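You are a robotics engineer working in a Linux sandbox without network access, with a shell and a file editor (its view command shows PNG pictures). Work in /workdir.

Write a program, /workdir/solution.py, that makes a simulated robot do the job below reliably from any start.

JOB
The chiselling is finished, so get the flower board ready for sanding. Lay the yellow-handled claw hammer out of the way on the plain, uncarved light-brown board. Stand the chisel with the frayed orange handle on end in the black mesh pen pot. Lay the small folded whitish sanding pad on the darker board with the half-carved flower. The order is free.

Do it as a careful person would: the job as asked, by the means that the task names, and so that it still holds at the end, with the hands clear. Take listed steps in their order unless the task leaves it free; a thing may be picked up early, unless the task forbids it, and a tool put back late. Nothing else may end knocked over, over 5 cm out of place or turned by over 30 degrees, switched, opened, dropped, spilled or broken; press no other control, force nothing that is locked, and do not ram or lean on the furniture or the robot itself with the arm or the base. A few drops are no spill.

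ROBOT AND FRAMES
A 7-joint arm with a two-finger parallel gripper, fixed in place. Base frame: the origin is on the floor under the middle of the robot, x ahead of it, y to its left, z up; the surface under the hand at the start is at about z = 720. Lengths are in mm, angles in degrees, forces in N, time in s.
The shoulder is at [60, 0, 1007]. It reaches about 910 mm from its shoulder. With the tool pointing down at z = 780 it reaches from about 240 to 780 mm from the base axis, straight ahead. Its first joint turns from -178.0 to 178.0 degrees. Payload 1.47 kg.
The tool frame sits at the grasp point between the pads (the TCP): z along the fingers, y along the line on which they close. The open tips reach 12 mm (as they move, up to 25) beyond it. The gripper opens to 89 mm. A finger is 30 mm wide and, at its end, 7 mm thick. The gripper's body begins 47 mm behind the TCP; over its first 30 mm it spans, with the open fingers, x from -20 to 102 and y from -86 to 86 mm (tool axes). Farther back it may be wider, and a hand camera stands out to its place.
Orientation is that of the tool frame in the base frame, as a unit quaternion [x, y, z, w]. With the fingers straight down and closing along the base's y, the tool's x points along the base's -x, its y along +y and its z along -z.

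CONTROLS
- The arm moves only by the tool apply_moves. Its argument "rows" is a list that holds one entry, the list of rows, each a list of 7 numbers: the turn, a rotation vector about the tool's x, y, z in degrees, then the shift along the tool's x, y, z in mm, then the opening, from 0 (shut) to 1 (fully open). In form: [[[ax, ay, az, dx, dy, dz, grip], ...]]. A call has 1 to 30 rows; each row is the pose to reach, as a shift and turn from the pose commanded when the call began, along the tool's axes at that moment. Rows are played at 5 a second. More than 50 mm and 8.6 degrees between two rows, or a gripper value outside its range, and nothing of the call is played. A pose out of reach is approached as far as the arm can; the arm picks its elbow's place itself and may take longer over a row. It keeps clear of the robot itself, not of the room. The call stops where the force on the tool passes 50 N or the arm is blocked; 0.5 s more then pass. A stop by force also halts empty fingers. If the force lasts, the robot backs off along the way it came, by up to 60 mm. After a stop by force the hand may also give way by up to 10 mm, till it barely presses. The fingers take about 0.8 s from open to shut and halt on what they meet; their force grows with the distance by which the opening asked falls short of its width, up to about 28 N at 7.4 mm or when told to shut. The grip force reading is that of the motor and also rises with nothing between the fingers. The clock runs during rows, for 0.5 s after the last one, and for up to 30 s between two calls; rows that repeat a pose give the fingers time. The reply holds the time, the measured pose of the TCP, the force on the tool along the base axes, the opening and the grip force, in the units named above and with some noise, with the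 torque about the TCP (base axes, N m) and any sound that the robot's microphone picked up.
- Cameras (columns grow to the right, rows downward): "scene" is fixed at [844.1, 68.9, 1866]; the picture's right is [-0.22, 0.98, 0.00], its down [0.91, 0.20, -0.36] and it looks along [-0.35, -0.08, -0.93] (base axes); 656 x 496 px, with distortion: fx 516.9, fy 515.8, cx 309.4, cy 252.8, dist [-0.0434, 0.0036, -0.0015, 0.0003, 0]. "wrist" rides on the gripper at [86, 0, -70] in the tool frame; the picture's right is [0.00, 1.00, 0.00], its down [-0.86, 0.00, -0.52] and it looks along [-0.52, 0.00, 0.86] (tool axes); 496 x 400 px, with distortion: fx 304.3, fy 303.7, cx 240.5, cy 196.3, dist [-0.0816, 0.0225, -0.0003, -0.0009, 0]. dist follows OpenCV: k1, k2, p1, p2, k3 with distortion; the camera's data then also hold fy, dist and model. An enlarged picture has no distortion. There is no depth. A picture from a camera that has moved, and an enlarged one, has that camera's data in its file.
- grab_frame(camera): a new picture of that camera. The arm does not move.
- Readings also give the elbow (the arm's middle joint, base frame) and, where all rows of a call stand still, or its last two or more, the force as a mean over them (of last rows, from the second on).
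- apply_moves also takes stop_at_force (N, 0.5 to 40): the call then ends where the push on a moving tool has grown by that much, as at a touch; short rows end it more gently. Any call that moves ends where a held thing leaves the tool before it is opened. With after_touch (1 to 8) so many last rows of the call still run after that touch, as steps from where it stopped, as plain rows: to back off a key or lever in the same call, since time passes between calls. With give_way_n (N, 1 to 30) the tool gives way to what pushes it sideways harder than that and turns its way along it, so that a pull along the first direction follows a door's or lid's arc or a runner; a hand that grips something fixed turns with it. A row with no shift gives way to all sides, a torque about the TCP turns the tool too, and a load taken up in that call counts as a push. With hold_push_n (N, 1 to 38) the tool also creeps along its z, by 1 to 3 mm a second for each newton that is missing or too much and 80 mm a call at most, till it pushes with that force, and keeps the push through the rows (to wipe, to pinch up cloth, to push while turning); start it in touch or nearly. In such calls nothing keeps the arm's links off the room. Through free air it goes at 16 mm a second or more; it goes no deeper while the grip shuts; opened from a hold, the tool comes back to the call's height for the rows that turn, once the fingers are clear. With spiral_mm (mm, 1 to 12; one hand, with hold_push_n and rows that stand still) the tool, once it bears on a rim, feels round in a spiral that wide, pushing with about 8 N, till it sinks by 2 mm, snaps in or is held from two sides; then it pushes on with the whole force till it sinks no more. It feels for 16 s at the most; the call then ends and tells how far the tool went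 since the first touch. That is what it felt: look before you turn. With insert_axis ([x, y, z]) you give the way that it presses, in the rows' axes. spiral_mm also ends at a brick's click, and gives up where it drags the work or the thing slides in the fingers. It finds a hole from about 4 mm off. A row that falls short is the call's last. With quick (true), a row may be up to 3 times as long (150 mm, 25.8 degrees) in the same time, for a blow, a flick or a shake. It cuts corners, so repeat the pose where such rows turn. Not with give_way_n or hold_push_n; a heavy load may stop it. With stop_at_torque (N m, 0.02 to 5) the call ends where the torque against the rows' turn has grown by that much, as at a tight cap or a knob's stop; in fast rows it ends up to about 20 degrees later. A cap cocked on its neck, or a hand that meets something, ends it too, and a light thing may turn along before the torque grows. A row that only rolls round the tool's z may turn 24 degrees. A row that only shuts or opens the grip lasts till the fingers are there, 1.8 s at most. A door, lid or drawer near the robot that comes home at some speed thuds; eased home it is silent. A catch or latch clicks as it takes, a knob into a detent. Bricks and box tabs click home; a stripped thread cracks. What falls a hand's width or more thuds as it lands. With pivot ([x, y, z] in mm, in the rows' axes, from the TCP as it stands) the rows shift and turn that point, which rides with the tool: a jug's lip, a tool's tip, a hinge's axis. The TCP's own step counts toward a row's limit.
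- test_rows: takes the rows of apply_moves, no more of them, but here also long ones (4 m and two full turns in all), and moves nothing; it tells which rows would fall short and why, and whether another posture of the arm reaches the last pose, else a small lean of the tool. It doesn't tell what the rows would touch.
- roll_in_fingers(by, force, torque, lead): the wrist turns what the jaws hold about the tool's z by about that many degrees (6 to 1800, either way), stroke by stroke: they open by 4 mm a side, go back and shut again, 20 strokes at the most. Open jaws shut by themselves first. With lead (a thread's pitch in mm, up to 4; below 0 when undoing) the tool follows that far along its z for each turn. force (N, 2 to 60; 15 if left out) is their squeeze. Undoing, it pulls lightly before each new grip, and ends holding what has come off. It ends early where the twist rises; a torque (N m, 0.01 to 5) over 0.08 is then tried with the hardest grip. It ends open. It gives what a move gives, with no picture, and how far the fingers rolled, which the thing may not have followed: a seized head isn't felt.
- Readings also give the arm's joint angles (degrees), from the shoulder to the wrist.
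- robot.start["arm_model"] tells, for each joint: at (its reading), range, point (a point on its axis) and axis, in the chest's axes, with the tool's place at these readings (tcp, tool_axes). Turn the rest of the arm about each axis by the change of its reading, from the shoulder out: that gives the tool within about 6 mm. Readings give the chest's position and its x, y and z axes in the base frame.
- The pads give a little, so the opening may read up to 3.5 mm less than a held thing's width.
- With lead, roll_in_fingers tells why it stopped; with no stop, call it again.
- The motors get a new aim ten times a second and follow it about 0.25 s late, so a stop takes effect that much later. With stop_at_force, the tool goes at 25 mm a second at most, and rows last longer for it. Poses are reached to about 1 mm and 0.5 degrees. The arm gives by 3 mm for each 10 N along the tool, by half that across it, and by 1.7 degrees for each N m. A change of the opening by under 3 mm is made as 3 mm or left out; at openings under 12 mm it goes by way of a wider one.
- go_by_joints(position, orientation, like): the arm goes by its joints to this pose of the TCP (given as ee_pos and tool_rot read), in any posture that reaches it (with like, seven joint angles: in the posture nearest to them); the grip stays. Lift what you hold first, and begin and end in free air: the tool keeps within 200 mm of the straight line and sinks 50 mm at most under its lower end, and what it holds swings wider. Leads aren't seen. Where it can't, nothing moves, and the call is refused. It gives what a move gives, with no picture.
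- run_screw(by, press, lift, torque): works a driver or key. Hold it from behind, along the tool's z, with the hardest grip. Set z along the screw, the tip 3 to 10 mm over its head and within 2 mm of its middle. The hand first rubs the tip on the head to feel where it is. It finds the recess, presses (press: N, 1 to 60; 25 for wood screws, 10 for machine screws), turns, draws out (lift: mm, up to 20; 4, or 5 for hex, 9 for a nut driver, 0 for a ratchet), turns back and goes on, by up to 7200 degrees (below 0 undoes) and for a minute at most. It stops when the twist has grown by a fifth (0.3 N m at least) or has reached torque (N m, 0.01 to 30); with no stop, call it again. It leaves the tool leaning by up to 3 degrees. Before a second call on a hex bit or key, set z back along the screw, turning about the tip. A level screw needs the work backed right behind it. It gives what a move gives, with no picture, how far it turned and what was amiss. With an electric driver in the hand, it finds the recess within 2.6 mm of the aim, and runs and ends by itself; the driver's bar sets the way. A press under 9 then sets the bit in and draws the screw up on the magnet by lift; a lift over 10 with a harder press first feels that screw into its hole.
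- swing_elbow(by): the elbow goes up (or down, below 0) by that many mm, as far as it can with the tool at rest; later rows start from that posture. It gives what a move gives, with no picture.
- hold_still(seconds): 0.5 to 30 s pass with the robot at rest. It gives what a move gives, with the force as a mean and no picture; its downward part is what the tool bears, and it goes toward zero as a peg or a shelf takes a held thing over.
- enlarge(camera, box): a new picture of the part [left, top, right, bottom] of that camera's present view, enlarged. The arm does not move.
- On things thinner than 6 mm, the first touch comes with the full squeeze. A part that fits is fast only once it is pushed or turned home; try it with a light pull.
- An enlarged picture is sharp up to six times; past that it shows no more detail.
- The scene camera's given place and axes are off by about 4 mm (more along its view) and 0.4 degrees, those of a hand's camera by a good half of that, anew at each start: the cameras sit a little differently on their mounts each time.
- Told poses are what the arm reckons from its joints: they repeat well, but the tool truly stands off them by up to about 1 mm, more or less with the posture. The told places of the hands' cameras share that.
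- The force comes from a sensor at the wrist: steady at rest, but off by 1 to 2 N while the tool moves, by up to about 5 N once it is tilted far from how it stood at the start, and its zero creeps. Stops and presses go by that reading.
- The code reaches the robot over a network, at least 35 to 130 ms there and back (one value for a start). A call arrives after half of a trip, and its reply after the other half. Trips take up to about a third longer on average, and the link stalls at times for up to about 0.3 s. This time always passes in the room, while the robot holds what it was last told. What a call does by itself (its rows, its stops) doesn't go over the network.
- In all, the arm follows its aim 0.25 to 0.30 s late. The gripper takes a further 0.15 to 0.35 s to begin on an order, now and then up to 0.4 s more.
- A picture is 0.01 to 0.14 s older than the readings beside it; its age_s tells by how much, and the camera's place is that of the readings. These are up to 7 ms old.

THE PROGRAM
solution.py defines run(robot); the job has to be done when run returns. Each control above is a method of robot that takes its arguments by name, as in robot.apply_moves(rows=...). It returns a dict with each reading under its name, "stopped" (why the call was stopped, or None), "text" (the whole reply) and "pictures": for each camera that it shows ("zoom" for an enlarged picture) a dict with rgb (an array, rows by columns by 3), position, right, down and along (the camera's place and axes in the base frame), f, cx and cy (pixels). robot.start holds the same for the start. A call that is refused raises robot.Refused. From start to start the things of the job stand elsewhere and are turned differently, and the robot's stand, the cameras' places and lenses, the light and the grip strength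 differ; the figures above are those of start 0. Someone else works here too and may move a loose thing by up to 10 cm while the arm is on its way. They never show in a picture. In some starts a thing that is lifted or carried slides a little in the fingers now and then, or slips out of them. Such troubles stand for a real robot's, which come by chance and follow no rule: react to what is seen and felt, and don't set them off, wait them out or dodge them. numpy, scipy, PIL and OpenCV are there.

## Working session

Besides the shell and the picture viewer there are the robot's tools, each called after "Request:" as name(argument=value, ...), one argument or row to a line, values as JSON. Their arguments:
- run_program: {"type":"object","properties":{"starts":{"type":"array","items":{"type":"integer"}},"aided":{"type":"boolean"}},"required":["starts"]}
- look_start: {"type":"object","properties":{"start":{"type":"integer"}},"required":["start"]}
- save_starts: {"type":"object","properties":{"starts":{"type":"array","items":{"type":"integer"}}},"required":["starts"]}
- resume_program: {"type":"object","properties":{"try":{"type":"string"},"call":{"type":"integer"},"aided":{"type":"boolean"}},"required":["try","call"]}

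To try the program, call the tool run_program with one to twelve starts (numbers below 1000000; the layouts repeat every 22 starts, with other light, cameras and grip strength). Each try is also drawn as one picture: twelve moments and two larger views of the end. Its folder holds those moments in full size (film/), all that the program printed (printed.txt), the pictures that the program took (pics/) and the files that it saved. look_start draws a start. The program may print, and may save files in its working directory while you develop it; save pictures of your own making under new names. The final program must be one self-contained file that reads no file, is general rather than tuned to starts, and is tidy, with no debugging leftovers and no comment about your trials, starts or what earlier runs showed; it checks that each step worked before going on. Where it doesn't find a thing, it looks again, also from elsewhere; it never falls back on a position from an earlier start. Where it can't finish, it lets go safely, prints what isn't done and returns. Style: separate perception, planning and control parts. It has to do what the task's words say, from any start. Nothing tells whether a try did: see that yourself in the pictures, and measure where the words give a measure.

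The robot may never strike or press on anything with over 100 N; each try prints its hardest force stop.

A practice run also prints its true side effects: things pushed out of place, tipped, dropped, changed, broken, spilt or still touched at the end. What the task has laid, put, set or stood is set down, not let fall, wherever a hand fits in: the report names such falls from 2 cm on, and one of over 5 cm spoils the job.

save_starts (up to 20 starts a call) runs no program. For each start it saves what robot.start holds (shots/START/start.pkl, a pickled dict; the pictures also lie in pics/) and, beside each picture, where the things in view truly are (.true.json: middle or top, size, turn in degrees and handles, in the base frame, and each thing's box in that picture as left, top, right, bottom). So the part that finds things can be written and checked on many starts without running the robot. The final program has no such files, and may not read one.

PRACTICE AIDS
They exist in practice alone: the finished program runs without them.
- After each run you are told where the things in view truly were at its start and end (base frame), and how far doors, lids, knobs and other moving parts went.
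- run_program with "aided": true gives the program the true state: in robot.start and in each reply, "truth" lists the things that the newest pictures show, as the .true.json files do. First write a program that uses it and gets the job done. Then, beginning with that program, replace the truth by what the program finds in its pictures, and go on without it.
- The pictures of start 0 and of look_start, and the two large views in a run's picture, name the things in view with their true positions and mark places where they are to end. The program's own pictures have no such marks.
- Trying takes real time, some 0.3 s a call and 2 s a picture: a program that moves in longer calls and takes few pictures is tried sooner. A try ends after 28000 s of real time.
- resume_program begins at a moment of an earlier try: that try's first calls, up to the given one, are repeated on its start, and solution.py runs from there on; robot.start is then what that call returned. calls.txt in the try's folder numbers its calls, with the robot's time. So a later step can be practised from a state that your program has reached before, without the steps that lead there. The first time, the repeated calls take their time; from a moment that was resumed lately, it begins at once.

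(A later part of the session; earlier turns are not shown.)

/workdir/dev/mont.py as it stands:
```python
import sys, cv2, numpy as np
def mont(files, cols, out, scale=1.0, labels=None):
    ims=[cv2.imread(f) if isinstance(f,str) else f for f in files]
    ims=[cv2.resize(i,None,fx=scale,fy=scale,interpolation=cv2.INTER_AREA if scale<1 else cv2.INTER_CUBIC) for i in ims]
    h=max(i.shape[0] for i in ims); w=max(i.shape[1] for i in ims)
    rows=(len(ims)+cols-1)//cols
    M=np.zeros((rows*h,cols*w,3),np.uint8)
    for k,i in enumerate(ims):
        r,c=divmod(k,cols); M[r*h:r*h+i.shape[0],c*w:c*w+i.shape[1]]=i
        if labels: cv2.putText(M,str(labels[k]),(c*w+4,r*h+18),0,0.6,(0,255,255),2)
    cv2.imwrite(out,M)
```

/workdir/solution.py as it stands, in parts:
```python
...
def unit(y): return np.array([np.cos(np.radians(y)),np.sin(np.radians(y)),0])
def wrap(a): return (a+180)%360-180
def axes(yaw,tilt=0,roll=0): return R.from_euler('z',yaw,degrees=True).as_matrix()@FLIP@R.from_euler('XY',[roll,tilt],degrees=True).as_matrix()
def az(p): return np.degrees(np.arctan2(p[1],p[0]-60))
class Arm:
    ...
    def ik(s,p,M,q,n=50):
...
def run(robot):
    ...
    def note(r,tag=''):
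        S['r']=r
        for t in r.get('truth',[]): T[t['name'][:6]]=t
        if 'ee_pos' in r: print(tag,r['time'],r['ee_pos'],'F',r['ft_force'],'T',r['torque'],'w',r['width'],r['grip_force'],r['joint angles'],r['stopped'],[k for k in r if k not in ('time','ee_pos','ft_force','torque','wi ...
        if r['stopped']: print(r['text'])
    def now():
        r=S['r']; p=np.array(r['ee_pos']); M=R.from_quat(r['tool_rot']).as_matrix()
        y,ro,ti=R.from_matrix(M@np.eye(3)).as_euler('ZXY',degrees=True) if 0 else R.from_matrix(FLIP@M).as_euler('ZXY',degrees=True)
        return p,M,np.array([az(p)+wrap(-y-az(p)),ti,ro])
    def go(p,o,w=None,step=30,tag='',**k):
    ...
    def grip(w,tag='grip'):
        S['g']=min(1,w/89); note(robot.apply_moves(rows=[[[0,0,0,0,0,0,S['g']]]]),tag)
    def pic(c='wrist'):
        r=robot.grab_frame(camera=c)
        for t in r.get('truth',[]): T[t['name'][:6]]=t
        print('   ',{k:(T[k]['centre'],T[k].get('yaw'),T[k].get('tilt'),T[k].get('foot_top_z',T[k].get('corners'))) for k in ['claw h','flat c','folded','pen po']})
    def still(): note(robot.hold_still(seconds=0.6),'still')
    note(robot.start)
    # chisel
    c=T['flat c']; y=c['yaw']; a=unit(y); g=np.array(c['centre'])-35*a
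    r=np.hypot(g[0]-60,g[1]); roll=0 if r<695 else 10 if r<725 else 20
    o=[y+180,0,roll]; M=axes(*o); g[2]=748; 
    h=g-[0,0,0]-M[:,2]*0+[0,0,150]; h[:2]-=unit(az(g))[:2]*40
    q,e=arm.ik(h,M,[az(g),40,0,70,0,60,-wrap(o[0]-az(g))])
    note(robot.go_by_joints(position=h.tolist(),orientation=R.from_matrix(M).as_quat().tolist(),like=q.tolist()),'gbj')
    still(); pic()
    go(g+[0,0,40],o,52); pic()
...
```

```bash
cd /workdir; grep -v "^    {" runs/004_start0/printed.txt | grep -E "^(gbj|still|touch|grip| [0-9])" | cut -c1-260
```

```text
 0.0 [416.0, -334.8, 1060.9] F [0.0, 0.0, 0.0] T [0.0, 0.0, 0.0] w 88.8 0.0 [-71.5, 2.1, 28.8, 99.4, -1.0, 78.8, 137.5] None []
gbj 2.7 [551.6, -384.6, 897.5] F [-0.2, -0.4, -0.3] T [0.06, -0.04, -0.01] w 88.8 0.1 [-37.4, 33.7, -0.8, 81.7, 0.4, 64.8, 41.7] None []
still 3.9 [551.2, -384.6, 897.7] F [-0.2, -0.5, -0.3] T [0.08, -0.04, 0.0] w 88.8 0.2 [-37.5, 33.6, -0.8, 81.8, 0.4, 64.8, 41.8] None ['mean force']
 5.5 [581.8, -409.3, 787.6] F [-0.1, -0.3, -0.8] T [0.05, -0.03, 0.0] w 52.1 0.0 [-37.2, 49.8, -1.3, 73.2, 1.0, 57.1, 41.5] None []
 6.6 [582.4, -410.2, 757.7] F [0.0, -0.5, -0.3] T [0.07, 0.0, 0.0] w 52.1 0.1 [-37.5, 52.5, -1.0, 73.8, 1.4, 53.3, 40.6] None []
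touch 9.5 [582.6, -409.4, 743.7] F [-0.4, 0.0, 0.3] T [0.02, -0.04, -0.01] w 52.1 0.2 [-37.2, 54.0, -1.3, 73.4, 1.4, 52.5, 41.0] stopped in row 12: the force on the tool changed by as much as was asked; the commanded pose now lies on the row's line, as far alo
grip_force: 0.2
 10.3 [582.4, -409.3, 748.8] F [-0.1, -0.1, -0.3] T [0.02, -0.02, 0.0] w 52.1 0.0 [-37.1, 53.4, -1.4, 73.5, 1.6, 52.9, 41.5] None []
grip 11.7 [582.0, -409.7, 748.5] F [0.2, -0.3, -0.2] T [0.05, 0.02, 0.0] w 29.6 27.9 [-37.0, 53.6, -1.6, 73.2, 1.4, 53.2, 41.6] None ['mean force']
 13.2 [581.9, -409.9, 797.8] F [-0.5, -0.1, -0.5] T [0.02, -0.08, 0.0] w 0.0 20.6 [-36.9, 49.2, -1.8, 72.6, 1.5, 58.4, 41.1] stopped in row 5: the held thing left the tool; the commanded pose is now the measured one ['stopped in row 5']
grip_force: 20.6
still 14.3 [581.9, -409.9, 797.9] F [-0.6, 0.2, -0.4] T [-0.02, -0.08, 0.0] w 0.0 20.9 [-36.9, 49.1, -1.8, 72.7, 1.5, 58.3, 41.1] None ['mean force']
 19.8 [540.9, 17.8, 845.7] F [-0.1, -0.3, -0.1] T [0.04, -0.02, -0.01] w 0.0 21.1 [-35.1, 14.6, 38.3, 124.0, -13.0, 45.0, -71.0] None []
 20.8 [537.3, 53.2, 850.6] F [-0.1, -0.1, -0.3] T [0.01, -0.02, 0.0] w 0.0 21.1 [-34.0, 14.7, 41.6, 123.5, -13.2, 46.4, -80.5] None []
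 24.1 [537.5, 53.6, 990.1] F [0.5, 0.9, -0.5] T [0.07, 0.02, 0.05] w 0.0 20.9 [-66.4, 42.9, 54.4, 106.1, 45.5, 87.2, -125.6] None []
still 25.4 [537.4, 53.4, 989.6] F [0.7, 0.5, -0.5] T [0.07, 0.02, 0.07] w 0.0 20.8 [-66.4, 42.9, 54.4, 106.2, 45.5, 87.1, -125.6] None ['mean force']
 27.2 [427.2, 184.5, 980.2] F [0.4, 0.8, -0.8] T [0.04, 0.11, 0.08] w 0.0 20.5 [-47.5, 41.9, 59.6, 103.7, 26.2, 97.3, -124.2] None []
 29.1 [318.4, 288.2, 980.8] F [0.0, 0.4, -0.2] T [0.01, 0.03, 0.0] w 0.0 20.5 [-52.7, 26.6, 73.8, 127.2, 41.9, 83.0, -129.3] None []
 33.9 [315.0, 291.8, 878.6] F [0.3, 0.6, 0.1] T [-0.04, 0.02, 0.06] w 0.0 20.5 [-39.8, 40.2, 60.1, 128.9, 33.9, 70.3, -135.0] None []
still 35.1 [314.9, 291.8, 878.8] F [0.4, 0.5, 0.0] T [-0.03, 0.02, 0.06] w 0.0 20.9 [-39.9, 40.1, 60.2, 128.9, 34.0, 70.3, -135.0] None ['mean force']
touch 39.5 [314.8, 292.2, 850.8] F [0.2, 0.6, 0.2] T [-0.05, -0.01, 0.04] w 0.0 20.8 [-37.0, 44.0, 56.7, 128.3, 31.8, 67.5, -136.4] None []
still 40.6 [314.6, 292.2, 850.9] F [0.1, 0.6, 0.0] T [-0.04, 0.01, 0.05] w 0.0 20.9 [-37.0, 44.0, 56.7, 128.3, 31.8, 67.5, -136.4] None ['mean force']
 41.6 [314.7, 292.1, 851.8] F [0.0, 0.4, 0.2] T [-0.04, -0.02, 0.01] w 0.0 21.0 [-37.1, 43.9, 56.9, 128.4, 31.9, 67.6, -136.4] None []
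grip 43.0 [314.7, 292.0, 851.8] F [-0.2, 0.5, 0.1] T [-0.04, -0.02, 0.0] w 39.9 0.1 [-37.1, 43.9, 56.9, 128.4, 31.9, 67.6, -136.4] None ['mean force']
grip 44.5 [314.7, 292.0, 851.8] F [0.0, 0.6, 0.1] T [-0.04, 0.0, 0.03] w 69.9 0.1 [-37.1, 43.9, 56.9, 128.4, 31.9, 67.6, -136.4] None ['mean force']
 46.6 [377.8, 231.1, 874.3] F [0.1, 0.6, -0.3] T [0.0, 0.04, 0.04] w 69.9 0.1 [-40.6, 44.8, 53.4, 117.0, 26.1, 80.7, -133.4] None []
 49.9 [537.7, 53.9, 989.0] F [0.1, -0.1, 0.0] T [0.02, 0.02, 0.0] w 69.9 0.1 [-51.4, 3.0, 58.9, 111.3, -2.8, 67.5, -87.9] None []
 53.2 [615.0, -32.3, 848.4] F [-0.7, 0.1, -0.1] T [0.01, -0.07, -0.02] w 52.1 0.0 [-37.9, 22.6, 35.4, 116.4, -16.2, 36.0, -5.4] None []
still 54.4 [615.2, -33.0, 848.2] F [-0.1, -0.3, 0.0] T [0.05, -0.01, 0.01] w 52.1 0.1 [-37.9, 22.6, 35.4, 116.5, -16.2, 35.8, -5.5] None ['mean force']
 55.8 [615.1, -33.8, 755.5] F [0.0, -0.4, 0.2] T [0.07, -0.01, 0.02] w 52.1 0.1 [-31.9, 33.9, 27.5, 116.6, -27.3, 25.7, 2.1] None []
touch 58.3 [615.8, -33.5, 745.7] F [-0.4, -0.3, -0.1] T [0.03, -0.04, 0.01] w 52.1 0.0 [-30.9, 35.2, 26.3, 116.2, -28.1, 24.6, 2.8] stopped in row 9: the force on the tool changed by as much as was asked; the commanded pose now lies on the row's line, as far a
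grip_force: 0.0
 59.1 [615.3, -33.5, 750.7] F [-0.3, 0.1, 0.1] T [-0.01, -0.04, -0.01] w 52.1 0.1 [-31.7, 34.7, 27.2, 116.3, -27.1, 25.2, 2.3] None []
grip 61.0 [615.2, -33.2, 750.7] F [0.1, 2.0, -0.4] T [-0.08, -0.1, -0.12] w 27.9 27.9 [-31.7, 34.7, 27.2, 116.3, -27.0, 25.2, 2.3] None ['mean force']
 63.1 [615.1, -33.6, 810.1] F [-0.5, -0.4, -6.4] T [0.08, -0.11, 0.0] w 27.9 27.6 [-35.6, 27.1, 32.5, 117.0, -21.1, 31.7, -2.0] None []
still 64.3 [615.2, -33.6, 810.2] F [-0.4, -0.3, -6.7] T [0.08, -0.08, 0.0] w 27.9 27.9 [-35.6, 27.1, 32.5, 116.9, -21.1, 31.7, -2.0] None ['mean force']
 68.0 [545.1, 235.2, 810.5] F [-0.2, 0.2, -6.8] T [0.01, -0.06, -0.01] w 27.9 27.6 [-3.0, 24.1, 30.6, 119.6, -29.6, 33.7, 48.1] None []
still 69.1 [545.1, 234.9, 810.6] F [-0.3, -0.1, -6.8] T [0.04, -0.08, 0.0] w 27.9 28.1 [-3.0, 24.0, 30.6, 119.6, -29.6, 33.7, 48.1] None ['mean force']
 70.6 [546.4, 235.0, 776.5] F [0.7, -0.1, -2.9] T [-0.07, 0.09, 0.05] w 27.9 27.8 [0.1, 28.4, 26.7, 119.2, -34.2, 30.1, 52.0] None []
touch 72.8 [546.8, 234.4, 769.0] F [-0.1, -0.7, -2.0] T [0.26, -0.01, 0.06] w 27.9 28.7 [0.8, 29.2, 25.6, 119.5, -35.4, 28.5, 53.2] stopped in row 8: the force on the tool changed by as much as was asked; the commanded pose now lies on the row's line, as far a
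grip_force: 28.7
still 74.0 [545.8, 234.4, 769.2] F [0.2, -0.3, -2.9] T [0.29, -0.01, -0.02] w 27.9 27.6 [0.8, 29.1, 25.6, 119.7, -35.4, 28.5, 53.2] None ['mean force']
grip 75.2 [545.8, 234.4, 769.2] F [-0.2, -0.3, -0.1] T [0.05, -0.03, 0.0] w 54.4 0.0 [0.8, 29.1, 25.6, 119.7, -35.4, 28.5, 53.2] None ['mean force']
 76.4 [545.8, 235.3, 850.4] F [-0.3, -0.3, -0.3] T [0.04, -0.05, 0.0] w 54.4 0.0 [-4.0, 19.2, 32.4, 118.7, -24.1, 38.1, 44.4] None []
 80.7 [591.7, -281.2, 844.5] F [0.1, 0.3, 0.0] T [-0.04, 0.01, -0.01] w 49.6 0.1 [-32.8, 32.7, 6.1, 92.6, -4.0, 55.2, 57.5] None []
 82.2 [590.1, -281.6, 753.7] F [-0.2, -0.1, 0.3] T [0.0, -0.04, 0.0] w 49.6 0.0 [-33.7, 41.0, 6.6, 95.4, -6.0, 43.8, 58.5] None []
touch 83.7 [590.1, -281.5, 749.7] F [-0.3, -0.3, 0.5] T [0.05, -0.03, 0.0] w 49.6 0.0 [-33.5, 41.5, 6.5, 95.4, -6.0, 43.4, 58.5] stopped in row 5: the force on the tool changed by as much as was asked; the commanded pose now lies on the row's line, as far alon
grip_force: 0.0
still 84.8 [590.1, -281.5, 750.0] F [-0.2, -0.3, 0.5] T [0.05, -0.02, -0.01] w 49.6 0.0 [-33.6, 41.4, 6.5, 95.5, -6.0, 43.4, 58.5] None ['mean force']
 85.6 [589.7, -282.7, 753.6] F [-0.5, -0.5, 0.0] T [0.08, -0.05, -0.01] w 49.6 0.1 [-33.2, 41.1, 6.1, 95.3, -6.2, 44.0, 59.0] None []
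still 86.8 [589.4, -281.8, 753.6] F [-0.1, 0.0, 0.0] T [0.01, -0.01, -0.02] w 49.6 0.1 [-33.3, 41.0, 6.2, 95.5, -6.1, 43.9, 59.0] None ['mean force']
grip 88.2 [589.4, -281.8, 753.7] F [-0.2, -0.1, 0.1] T [0.03, -0.02, -0.01] w 31.5 0.0 [-33.3, 41.0, 6.2, 95.5, -6.1, 43.9, 59.0] None ['mean force']
still 89.3 [589.4, -281.8, 753.7] F [-0.2, -0.2, 0.1] T [0.04, -0.02, -0.01] w 31.5 0.1 [-33.3, 41.0, 6.2, 95.5, -6.1, 43.9, 59.0] None ['mean force']
grip 90.7 [589.4, -281.8, 753.7] F [-0.1, -0.1, 0.1] T [0.03, -0.02, -0.01] w 27.5 0.1 [-33.3, 41.0, 6.2, 95.5, -6.1, 43.9, 59.0] None ['mean force']
still 91.9 [589.4, -281.8, 753.7] F [-0.3, -0.3, 0.0] T [0.04, -0.04, -0.01] w 27.5 0.0 [-33.3, 41.0, 6.2, 95.5, -6.1, 43.9, 59.0] None ['mean force']
grip 93.2 [589.4, -281.8, 753.8] F [-0.1, -0.4, 0.1] T [0.07, -0.01, -0.01] w 24.4 0.1 [-33.3, 41.0, 6.2, 95.5, -6.1, 43.9, 59.0] None ['mean force']
still 94.4 [589.4, -281.8, 753.8] F [-0.2, -0.2, 0.2] T [0.03, -0.03, 0.0] w 24.4 0.0 [-33.3, 41.0, 6.2, 95.5, -6.1, 43.9, 59.0] None ['mean force']
grip 95.8 [589.4, -281.8, 753.8] F [-0.4, -0.4, 0.0] T [0.06, -0.05, -0.01] w 21.6 0.1 [-33.3, 41.0, 6.2, 95.5, -6.1, 43.9, 59.0] None ['mean force']
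still 96.9 [589.4, -281.8, 753.8] F [-0.2, -0.2, 0.0] T [0.02, -0.03, -0.01] w 21.6 0.0 [-33.3, 41.0, 6.2, 95.5, -6.1, 43.9, 59.0] None ['mean force']
grip 98.3 [589.4, -281.8, 753.8] F [-0.1, -0.2, -0.1] T [0.03, -0.03, -0.01] w 18.5 0.0 [-33.3, 41.0, 6.2, 95.5, -6.1, 43.9, 59.0] None ['mean force']
still 99.4 [589.4, -281.9, 753.8] F [0.1, -0.2, 0.0] T [0.03, -0.01, -0.01] w 18.5 0.1 [-33.3, 41.0, 6.2, 95.5, -6.1, 43.9, 59.0] None ['mean force']
 101.5 [589.5, -281.3, 813.8] F [-0.4, -0.4, -0.1] T [0.05, -0.06, 0.0] w 18.5 0.1 [-33.2, 34.8, 6.4, 94.7, -4.9, 50.7, 58.3] None []
still 102.7 [589.7, -281.3, 813.5] F [-0.4, -0.4, -0.5] T [0.06, -0.06, -0.01] w 18.5 0.1 [-33.2, 34.9, 6.4, 94.6, -5.0, 50.7, 58.3] None ['mean force']
 106.7 [374.2, -57.3, 812.8] F [-0.5, -0.4, -0.9] T [0.07, -0.07, 0.0] w 18.5 0.1 [-22.9, -12.1, 13.5, 158.8, 4.7, 33.0, 69.1] None []
 108.2 [375.1, -57.2, 779.0] F [-0.5, 0.4, -0.4] T [-0.06, -0.08, 0.0] w 18.5 0.2 [-23.5, -4.7, 13.6, 159.6, 3.7, 24.8, 69.9] None []
touch 111.2 [374.6, -56.8, 764.0] F [-0.5, 0.0, -0.8] T [0.0, -0.1, 0.01] w 18.5 0.1 [-23.8, -1.1, 13.7, 159.6, 0.8, 21.8, 72.3] stopped in row 13: the force on the tool passed its limit at 109 N (the readings are from after the stop); the commanded pose is no
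grip_force: 0.1
still 112.4 [375.9, -57.6, 763.5] F [-0.3, -0.3, -0.3] T [0.01, -0.05, -0.01] w 18.5 0.0 [-23.9, -0.8, 13.6, 159.2, 1.0, 22.0, 72.0] None ['mean force', 'stops so far']
 113.2 [375.5, -57.3, 765.7] F [-0.1, -0.5, -0.5] T [0.08, -0.02, -0.01] w 18.5 0.0 [-23.7, -1.6, 13.7, 159.8, 0.8, 21.5, 71.9] None ['stops so far']
grip 114.6 [375.5, -57.4, 765.7] F [-0.2, -0.4, -0.4] T [0.07, -0.02, 0.0] w 49.6 0.0 [-23.8, -1.6, 13.7, 159.8, 0.8, 21.5, 71.9] None ['mean force', 'stops so far']
 116.2 [375.4, -56.7, 914.0] F [-0.4, -0.2, -0.5] T [0.03, -0.07, -0.01] w 49.6 0.1 [-21.7, -26.4, 11.0, 150.8, 6.1, 55.2, 67.9] None ['stops so far']
```

View /workdir/runs/004_start0/film.png

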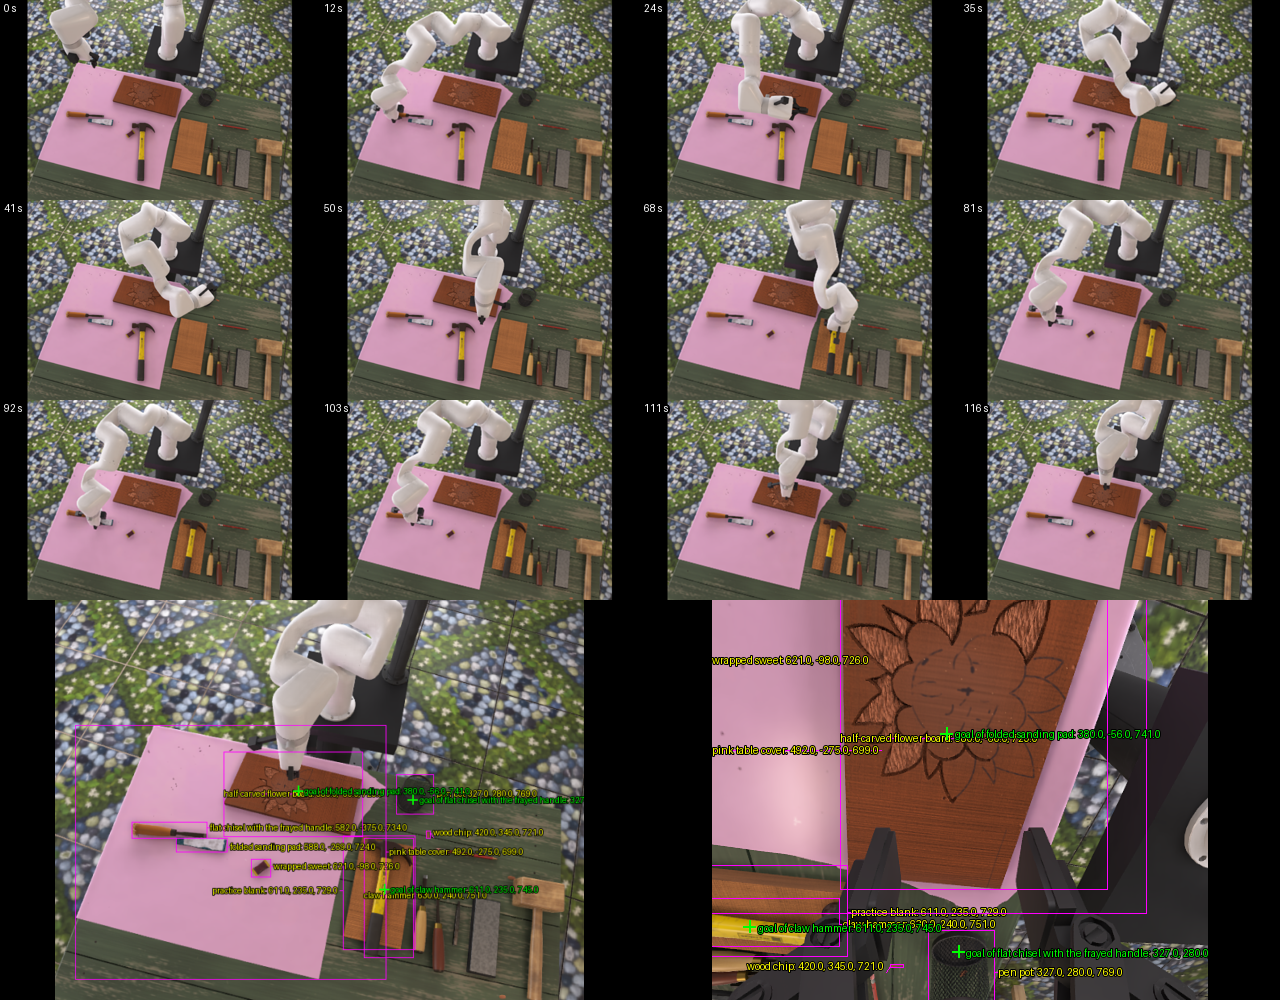

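```bash
cd /workdir; grep "^    {" runs/004_start0/printed.txt | head -5 | cut -c1-170; python3 -c "
import sys,glob; sys.path.insert(0,'dev')
from mont import *
f=sorted(glob.glob('runs/004_start0/pics/*wrist.png'))[1:]
print(len(f))
mont(f[:4]+f[6:9]+f[14:19],4,'dev/a.png',0.9)
"
```

```text
    {'claw h': ([697.0, -9.0, 734.0], 102.0, 1, [718.0, 749.0]), 'flat c': ([576.0, -375.0, 734.0], 100.0, 8, [707.0, 761.0]), 'folded': ([588.0, -269.0, 724.0], None, No
    {'claw h': ([697.0, -9.0, 734.0], 102.0, 1, [718.0, 749.0]), 'flat c': ([576.0, -375.0, 734.0], 100.0, 8, [707.0, 761.0]), 'folded': ([588.0, -269.0, 724.0], None, No
    {'claw h': ([697.0, -9.0, 734.0], 102.0, 1, [718.0, 749.0]), 'flat c': ([576.0, -375.0, 734.0], 100.0, 8, [707.0, 761.0]), 'folded': ([588.0, -269.0, 724.0], None, No
    {'claw h': ([697.0, -9.0, 734.0], 102.0, 1, [718.0, 749.0]), 'flat c': ([577.0, -376.0, 734.0], 101.0, 14, [706.0, 763.0]), 'folded': ([588.0, -269.0, 724.0], None, N
    {'claw h': ([697.0, -9.0, 734.0], 102.0, 1, [718.0, 749.0]), 'flat c': ([577.0, -376.0, 734.0], 101.0, 14, [706.0, 763.0]), 'folded': ([588.0, -269.0, 724.0], None, N
22
```

View /workdir/dev/a.png

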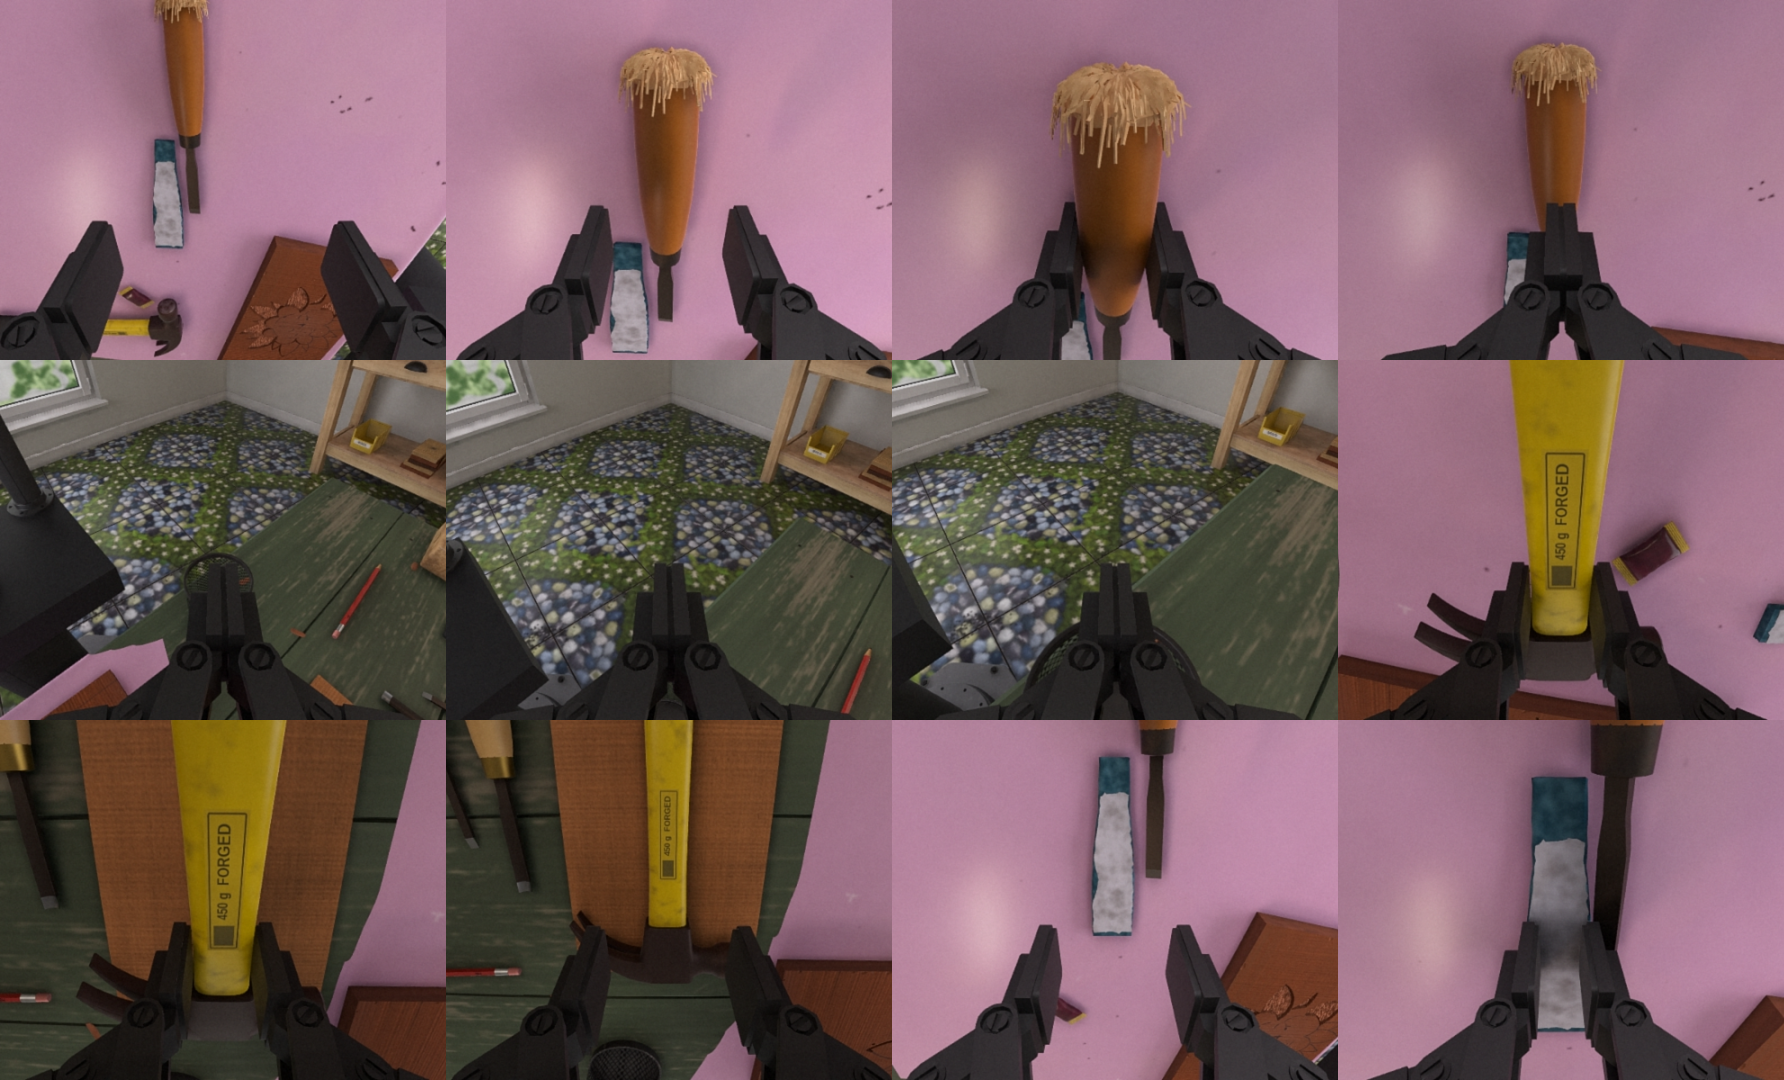

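```bash
cd /workdir; cp solution.py dev/exp1.py; python3 - <<'E'
s=open('solution.py').read()
head=s[:s.index("    # chisel")]
open('dev/exphead.py','w').write(head)
body='''
    for att in range(3):
        c=T['flat c']; y=c['yaw']; a=unit(y); g=np.array(c['centre'])-35*a
        r=np.hypot(g[0]-60,g[1]); roll=0 if r<695 else 10 if r<725 else 20
        o=[y+180,0,roll]; M=axes(*o); g[2]=736; g=g-M[:,2]*11.5
        if att==0:
            h=g+[0,0,150]; h[:2]-=unit(az(g))[:2]*40
            q,e=arm.ik(h,M,[az(g),40,0,70,0,60,-wrap(o[0]-az(g))])
            note(robot.go_by_joints(position=h.tolist(),orientation=R.from_matrix(M).as_quat().tolist(),like=q.tolist()),'gbj')
        go(g+[0,0,40],o,52)
        go(g+[0,0,roll*.3],o,step=5,stop_at_force=5); grip(0); gp=now()[0]; still()
        tip=M.T@(np.array(c['centre'])+105*a-[0,0,5.7]-gp); ax=M.T@(a-[0,0,.054])
        if not go(gp+[0,0,60],o,step=6): break
        pic()
    still(); pic()
    pot=np.array(T['pen po']['centre']); 
    m=np.array([60,0,0])+480*unit(az(pot)-40); m[2]=850
    go(m,[az(m)+90,0,0]); pic()
    m[2]=990; go(m,[az(m)+90,87,0]); pic(); pic('scene'); still()
    pot=np.array(T['pen po']['centre']); lean=12
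    o=[az(pot)+90,87-lean,0]; M=axes(*o); d=unit(o[0])
    t=pot+d*-5; t[2]=840
    go(t-M@tip-150*d,o); pic()
    go(t-M@tip,o); pic(); pic('scene')
    t2=pot+d*0; t2[2]=738; go(t2-M@tip,o,step=10,stop_at_force=5); still()
    t2[2]=715; go(t2-M@tip,o,step=1.5,stop_at_force=3,tag='touch'); still(); pic(); pic('scene')
    p=now()[0]; go(p+[0,0,1],o)
    grip(40); pic(); grip(70); pic()
    go(now()[0]-M[:,2]*90,o,step=15); pic(); 
    p=now()[0]; go([*m[:2],990],[az(m)+90,0,0]); pic('scene')
    c=T['folded']; C=np.array(c['corners']); g=C.mean(0); a=(C[1]+C[2]-C[0]-C[3])
    if np.linalg.norm(a)<150: a=C[0]+C[1]-C[2]-C[3]
    y=np.degrees(np.arctan2(a[1],a[0])); y=az(g)+(y-az(g)+90)%180-90; o=[y,0,0]; g[2]=747.5
    go(g+[0,0,100],o,50); pic()
    go(g+[0,0,8],o); go(g,o,step=1.5,stop_at_force=3,tag='touch'); still()
    for w in [32,28,25,22,19]: grip(w); still()
    gp=now()[0]; pic()
    go(gp+[0,0,60],o,step=10); still(); pic(); pic('scene')
    t=np.array(T['half-c']['centre']); t[2]=gp[2]+60
    go(t,o,step=20); pic()
    go(t-[0,0,35],o,step=10); go(t-[0,0,40],o,step=1.5,stop_at_force=3,tag='touch'); still()
    grip(50); go(t+[0,0,100],o); pic(); pic('scene')
'''
open('solution.py','w').write(head+body)
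E
```

```text
(no output)
```

Request:
run_program(
  starts=[0,2,1],
  aided=true,
)

```text
start 0: the program ran to its end; ended at 86 s after 65 calls; force stops 0; side effects: sanding pad is still touched; picture: runs/005_start0/film.png
truly, at the start (base frame, mm): claw hammer middle [697.0, -9.0, 734.0], turned 102.0 degrees; practice blank middle [611.0, 235.0, 729.0], turned -180.0 degrees; flat chisel with the frayed handle middle [576.0, -375.0, 734.0], turned 100.0 degrees; pen pot middle [327.0, 280.0, 769.0], turned 133.0 degrees; folded sanding pad middle [588.0, -269.0, 724.0]; half-carved flower board middle [375.0, -57.0, 729.0], turned -91.0 degrees; pink table cover middle [492.0, -275.0, 699.0], its own corners [[868.0, -553.0, 595.0], [868.0, 120.0, 720.0], [247.0, 108.0, 595.0], [215.0, -582.0, 559.0]], 76% lying open
truly, at the end (base frame, mm): claw hammer middle [697.0, -9.0, 734.0], turned 102.0 degrees; practice blank middle [611.0, 235.0, 729.0], turned -180.0 degrees; flat chisel with the frayed handle middle [314.0, 293.0, 814.0], turned -48.0 degrees; pen pot middle [328.0, 279.0, 769.0], turned 133.0 degrees; folded sanding pad middle [384.0, -44.0, 882.0]; half-carved flower board middle [375.0, -57.0, 729.0], turned -91.0 degrees; wrapped sweet middle [620.0, -99.0, 726.0], turned 140.0 degrees; pink table cover middle [491.0, -275.0, 699.0], its own corners [[867.0, -553.0, 595.0], [867.0, 119.0, 720.0], [247.0, 108.0, 595.0], [212.0, -585.0, 560.0]], 76% lying open; wood chip middle [420.0, 345.0, 721.0], turned -161.0 degrees
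ce']
    {'claw h': ([697.0, -9.0, 734.0], 102.0, 1, [718.0, 749.0]), 'flat c': ([314.0, 293.0, 814.0], -48.0, 58, [715.0, 914.0]), 'folded': ([588.0, -270.0, 783.0], None, None, [[563.0, -216.0, 781.0], [592.0, -352.0, 779.0], [609.0, -350.0, 777.0], [595.0, -211.0, 785.0]]), 'pen po': ([328.0, 279.0, 769.0], 133.0, 0, [720.0, 818.0])}
    {'claw h': ([697.0, -9.0, 734.0], 102.0, 1, [718.0, 749.0]), 'flat c': ([314.0, 293.0, 814.0], -48.0, 58, [715.0, 914.0]), 'folded': ([588.0, -270.0, 783.0], None, None, [[563.0, -216.0, 781.0], [592.0, -352.0, 779.0], [609.0, -350.0, 777.0], [595.0, -211.0, 785.0]]), 'pen po': ([328.0, 279.0, 769.0], 133.0, 0, [720.0, 818.0])}
 78.5 [375.7, -55.9, 807.8] F [-0.1, -0.1, -0.5] T [0.02, -0.02, 0.0] w 24.4 17.8 [-39.2, -11.9, 31.1, 158.3, 11.3, 32.7, 64.6] None []
    {'claw h': ([697.0, -9.0, 734.0], 102.0, 1, [718.0, 749.0]), 'flat c': ([314.0, 293.0, 814.0], -48.0, 58, [715.0, 914.0]), 'folded': ([374.0, -44.0, 784.0], None, None, [[348.0, 9.0, 782.0], [379.0, -127.0, 780.0], [395.0, -124.0, 778.0], [381.0, 14.0, 786.0]]), 'pen po': ([328.0, 279.0, 769.0], 133.0, 0, [720.0, 818.0])}
 80.0 [375.3, -57.0, 772.4] F [-0.2, -0.3, -0.7] T [0.05, -0.01, -0.01] w 24.4 17.4 [-41.5, -3.6, 32.3, 159.7, 5.2, 23.3, 69.2] None []
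touch 81.4 [375.1, -57.1, 767.5] F [0.0, -0.3, -0.5] T [0.05, 0.0, 0.0] w 24.4 17.3 [-41.8, -2.4, 32.3, 159.7, 3.7, 22.2, 70.3] None []
still 82.6 [375.2, -57.1, 767.6] F [-0.1, -0.2, -0.3] T [0.04, -0.02, -0.01] w 24.4 17.3 [-41.8, -2.4, 32.3, 159.7, 3.7, 22.1, 70.3] None ['mean force']
grip 84.0 [375.2, -57.1, 767.5] F [0.2, -0.2, -0.4] T [0.04, 0.05, 0.0] w 49.6 0.0 [-41.8, -2.4, 32.2, 159.7, 3.7, 22.2, 69.8] None ['mean force']
 85.6 [374.8, -56.3, 908.1] F [0.0, -0.2, -0.6] T [0.04, 0.04, -0.02] w 49.6 0.1 [-38.8, -28.8, 27.8, 151.3, 15.7, 55.5, 60.2] None []
    {'claw h': ([697.0, -9.0, 734.0], 102.0, 1, [718.0, 749.0]), 'flat c': ([314.0, 293.0, 814.0], -48.0, 58, [715.0, 914.0]), 'folded': ([384.0, -44.0, 882.0], None, None, [[359.0, 8.0, 879.0], [390.0, -126.0, 879.0], [407.0, -123.0, 880.0], [392.0, 14.0, 879.0]]), 'pen po': ([328.0, 279.0, 769.0], 133.0, 0, [720.0, 818.0])}
    {'claw h': ([697.0, -9.0, 734.0], 102.0, 1, [718.0, 749.0]), 'flat c': ([314.0, 293.0, 814.0], -48.0, 58, [715.0, 914.0]), 'folded': ([384.0, -44.0, 882.0], None, None, [[359.0, 8.0, 880.0], [390.0, -126.0, 879.0], [407.0, -123.0, 880.0], [391.0, 14.0, 879.0]]), 'pen po': ([328.0, 279.0, 769.0], 133.0, 0, [720.0, 818.0])}

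start 2: the program ran to its end; ended at 88 s after 63 calls; force stops 0; side effects: none; picture: runs/005_start2/film.png
truly, at the start (base frame, mm): claw hammer middle [570.0, 557.0, 734.0], turned 147.0 degrees; practice blank middle [337.0, 669.0, 729.0], turned -135.0 degrees; flat chisel with the frayed handle middle [744.0, 213.0, 734.0], turned 145.0 degrees; pen pot middle [351.0, 390.0, 769.0], turned -134.0 degrees; folded sanding pad middle [677.0, 296.0, 724.0]; half-carved flower board middle [518.0, 117.0, 729.0], turned -48.0 degrees; pink table cover middle [613.0, 224.0, 699.0], its own corners [[1075.0, 293.0, 595.0], [600.0, 769.0, 720.0], [169.0, 321.0, 595.0], [628.0, -188.0, 559.0]], 76% lying open; wrapped sweet middle [579.0, 441.0, 726.0], turned -175.0 degrees
truly, at the end (base frame, mm): claw hammer middle [570.0, 557.0, 734.0], turned 147.0 degrees; practice blank middle [337.0, 669.0, 729.0], turned -135.0 degrees; flat chisel with the frayed handle middle [549.0, 173.0, 750.0], turned -101.0 degrees; pen pot middle [351.0, 390.0, 769.0], turned -134.0 degrees; folded sanding pad middle [498.0, 114.0, 745.0]; half-carved flower board middle [518.0, 119.0, 729.0], turned -48.0 degrees; pink table cover middle [613.0, 224.0, 699.0], its own corners [[1075.0, 293.0, 595.0], [600.0, 769.0, 720.0], [169.0, 321.0, 595.0], [635.0, -193.0, 560.0]], 76% lying open; wrapped sweet middle [579.0, 441.0, 726.0], turned -175.0 degrees
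5] T [-0.01, 0.01, 0.0] w 24.3 17.9 [0.5, 15.2, 14.0, 127.4, -5.6, 38.0, 56.4] None []
    {'claw h': ([570.0, 557.0, 734.0], 147.0, 1, [718.0, 749.0]), 'flat c': ([548.0, 172.0, 750.0], -102.0, 7, [720.0, 779.0]), 'folded': ([507.0, 126.0, 782.0], None, None, [[453.0, 149.0, 777.0], [567.0, 69.0, 777.0], [577.0, 82.0, 779.0], [473.0, 175.0, 780.0]]), 'pen po': ([351.0, 390.0, 769.0], -134.0, 0, [720.0, 818.0])}
 81.4 [518.6, 119.3, 774.0] F [-0.2, 0.9, 1.2] T [-0.02, -0.02, 0.01] w 24.3 17.4 [1.5, 19.8, 12.8, 127.7, -7.5, 33.1, 57.8] None []
touch 82.8 [518.6, 119.5, 773.7] F [-0.4, 0.3, 1.6] T [-0.04, -0.02, 0.0] w 24.3 17.5 [1.6, 19.9, 12.8, 127.6, -7.5, 33.2, 57.9] stopped in row 4: the force on the tool changed by as much as was asked; the commanded pose now lies on the row's line, as far along as the tool got ['stopped in row 4']
time: 82.8
ee_pos: [518.6, 119.5, 773.7]
tool_rot: [0.946, -0.325, -0.001, -0.001]
ft_force: [-0.4, 0.3, 1.6]
torque: [-0.04, -0.02, 0.0]
width: 24.3
grip_force: 17.5
joint angles: [1.6, 19.9, 12.8, 127.6, -7.5, 33.2, 57.9]
elbow: [208.1, 16.0, 1265.1]
joints allow a turn about the tool's z of: [160.0, -270.0]
chest position: [0.0, -0.1, 1006.9]
chest axes: [[1.0, 0.0, 0.0001], [0.0, 1.0, 0.0], [-0.0001, 0.0, 1.0]]
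stopped in row 4: the force on the tool changed by as much as was asked; the commanded pose now lies on the row's line, as far along as the tool got
still 84.1 [518.6, 119.5, 773.7] F [-0.6, 0.2, 1.4] T [-0.03, -0.03, 0.0] w 24.3 17.4 [1.6, 19.9, 12.8, 127.6, -7.5, 33.2, 57.9] None ['mean force']
grip 85.6 [518.3, 119.4, 773.5] F [-0.3, -0.2, -0.2] T [0.02, -0.05, 0.0] w 49.7 0.1 [1.6, 19.9, 12.7, 127.7, -7.5, 33.1, 58.4] None ['mean force']
 87.2 [517.6, 119.4, 907.8] F [0.0, -0.1, -0.2] T [0.01, 0.0, 0.01] w 49.7 0.1 [0.5, 4.4, 14.4, 122.1, -1.5, 53.4, 53.7] None []
    {'claw h': ([570.0, 557.0, 734.0], 147.0, 1, [718.0, 749.0]), 'flat c': ([549.0, 173.0, 750.0], -101.0, 8, [720.0, 780.0]), 'folded': ([498.0, 114.0, 745.0], None, None, [[445.0, 139.0, 739.0], [553.0, 54.0, 746.0], [564.0, 67.0, 748.0], [467.0, 164.0, 740.0]]), 'pen po': ([351.0, 390.0, 769.0], -134.0, 0, [720.0, 818.0])}
    {'claw h': ([570.0, 557.0, 734.0], 147.0, 1, [718.0, 749.0]), 'flat c': ([549.0, 173.0, 750.0], -101.0, 8, [720.0, 780.0]), 'folded': ([498.0, 114.0, 745.0], None, None, [[445.0, 139.0, 739.0], [553.0, 54.0, 746.0], [564.0, 67.0, 748.0], [467.0, 164.0, 740.0]]), 'pen po': ([351.0, 390.0, 769.0], -134.0, 0, [720.0, 818.0])}

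start 1: the program ran to its end; ended at 80 s after 63 calls; force stops 0; side effects: none; picture: runs/005_start1/film.png
truly, at the start (base frame, mm): claw hammer middle [499.0, 557.0, 734.0], turned 147.0 degrees; practice blank middle [315.0, 717.0, 729.0], turned -137.0 degrees; flat chisel with the frayed handle middle [673.0, 213.0, 734.0], turned 145.0 degrees; pen pot middle [187.0, 366.0, 769.0], turned -68.0 degrees; folded sanding pad middle [606.0, 296.0, 724.0]; half-carved flower board middle [452.0, 174.0, 729.0], turned 146.0 degrees
truly, at the end (base frame, mm): claw hammer middle [499.0, 557.0, 734.0], turned 147.0 degrees; practice blank middle [315.0, 717.0, 729.0], turned -137.0 degrees; flat chisel with the frayed handle middle [169.0, 375.0, 815.0], turned -24.0 degrees; pen pot middle [186.0, 366.0, 769.0], turned -68.0 degrees; folded sanding pad middle [452.0, 194.0, 742.0]; half-carved flower board middle [452.0, 174.0, 729.0], turned 146.0 degrees; pink table cover middle [542.0, 223.0, 699.0], its own corners [[1004.0, 293.0, 595.0], [529.0, 769.0, 720.0], [98.0, 321.0, 595.0], [564.0, -193.0, 560.0]], 76% lying open; wrapped sweet middle [508.0, 440.0, 726.0], turned -175.0 degrees
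, 74.1] None ['mean force']
    {'claw h': ([499.0, 557.0, 734.0], 147.0, 1, [718.0, 749.0]), 'flat c': ([169.0, 375.0, 815.0], -24.0, 58, [715.0, 915.0]), 'folded': ([605.0, 296.0, 781.0], None, None, [[551.0, 318.0, 777.0], [665.0, 238.0, 781.0], [675.0, 252.0, 780.0], [571.0, 344.0, 777.0]]), 'pen po': ([186.0, 366.0, 769.0], -68.0, 0, [720.0, 818.0])}
    {'claw h': ([499.0, 557.0, 734.0], 147.0, 1, [718.0, 749.0]), 'flat c': ([169.0, 375.0, 815.0], -24.0, 58, [715.0, 915.0]), 'folded': ([605.0, 296.0, 781.0], None, None, [[551.0, 318.0, 777.0], [665.0, 238.0, 780.0], [676.0, 252.0, 780.0], [571.0, 344.0, 777.0]]), 'pen po': ([186.0, 366.0, 769.0], -68.0, 0, [720.0, 818.0])}
 73.2 [453.1, 173.5, 809.1] F [0.1, -0.2, -0.1] T [0.02, 0.01, 0.01] w 23.8 14.8 [2.4, 8.4, 21.2, 136.8, -5.1, 35.3, 65.4] None []
    {'claw h': ([499.0, 557.0, 734.0], 147.0, 1, [718.0, 749.0]), 'flat c': ([169.0, 375.0, 815.0], -24.0, 58, [715.0, 915.0]), 'folded': ([442.0, 181.0, 782.0], None, None, [[388.0, 203.0, 777.0], [503.0, 125.0, 783.0], [513.0, 138.0, 783.0], [408.0, 229.0, 778.0]]), 'pen po': ([186.0, 366.0, 769.0], -68.0, 0, [720.0, 818.0])}
 74.6 [451.6, 174.3, 774.1] F [0.0, 0.2, 0.0] T [-0.02, -0.02, 0.0] w 23.8 14.2 [3.7, 13.7, 19.5, 137.5, -9.1, 29.7, 68.4] None []
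touch 76.0 [452.5, 173.5, 769.9] F [-0.1, 0.3, -0.2] T [-0.05, -0.02, 0.01] w 23.8 14.7 [3.9, 14.5, 19.1, 137.5, -9.5, 29.1, 69.1] None []
still 77.1 [452.2, 173.4, 769.7] F [0.1, 0.1, 0.2] T [-0.02, 0.0, 0.0] w 23.8 14.5 [3.9, 14.5, 19.1, 137.5, -9.5, 29.1, 69.1] None ['mean force']
grip 78.5 [452.2, 173.4, 769.6] F [0.0, 0.2, -0.1] T [-0.03, 0.01, 0.01] w 49.7 0.1 [3.9, 14.5, 19.1, 137.5, -9.6, 29.1, 69.1] None ['mean force']
 80.1 [451.0, 174.5, 910.1] F [0.3, 0.2, 0.0] T [-0.03, 0.04, 0.0] w 49.7 0.0 [2.7, -4.1, 21.2, 131.1, 1.4, 52.7, 61.4] None []
    {'claw h': ([499.0, 557.0, 734.0], 147.0, 1, [718.0, 749.0]), 'flat c': ([169.0, 375.0, 815.0], -24.0, 58, [715.0, 915.0]), 'folded': ([452.0, 194.0, 742.0], None, None, [[396.0, 212.0, 739.0], [514.0, 141.0, 741.0], [524.0, 155.0, 741.0], [415.0, 239.0, 739.0]]), 'pen po': ([186.0, 366.0, 769.0], -68.0, 0, [720.0, 818.0])}
    {'claw h': ([499.0, 557.0, 734.0], 147.0, 1, [718.0, 749.0]), 'flat c': ([169.0, 375.0, 815.0], -24.0, 58, [715.0, 915.0]), 'folded': ([452.0, 194.0, 742.0], None, None, [[396.0, 212.0, 739.0], [514.0, 141.0, 741.0], [524.0, 155.0, 741.0], [415.0, 239.0, 739.0]]), 'pen po': ([186.0, 366.0, 769.0], -68.0, 0, [720.0, 818.0])}
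```

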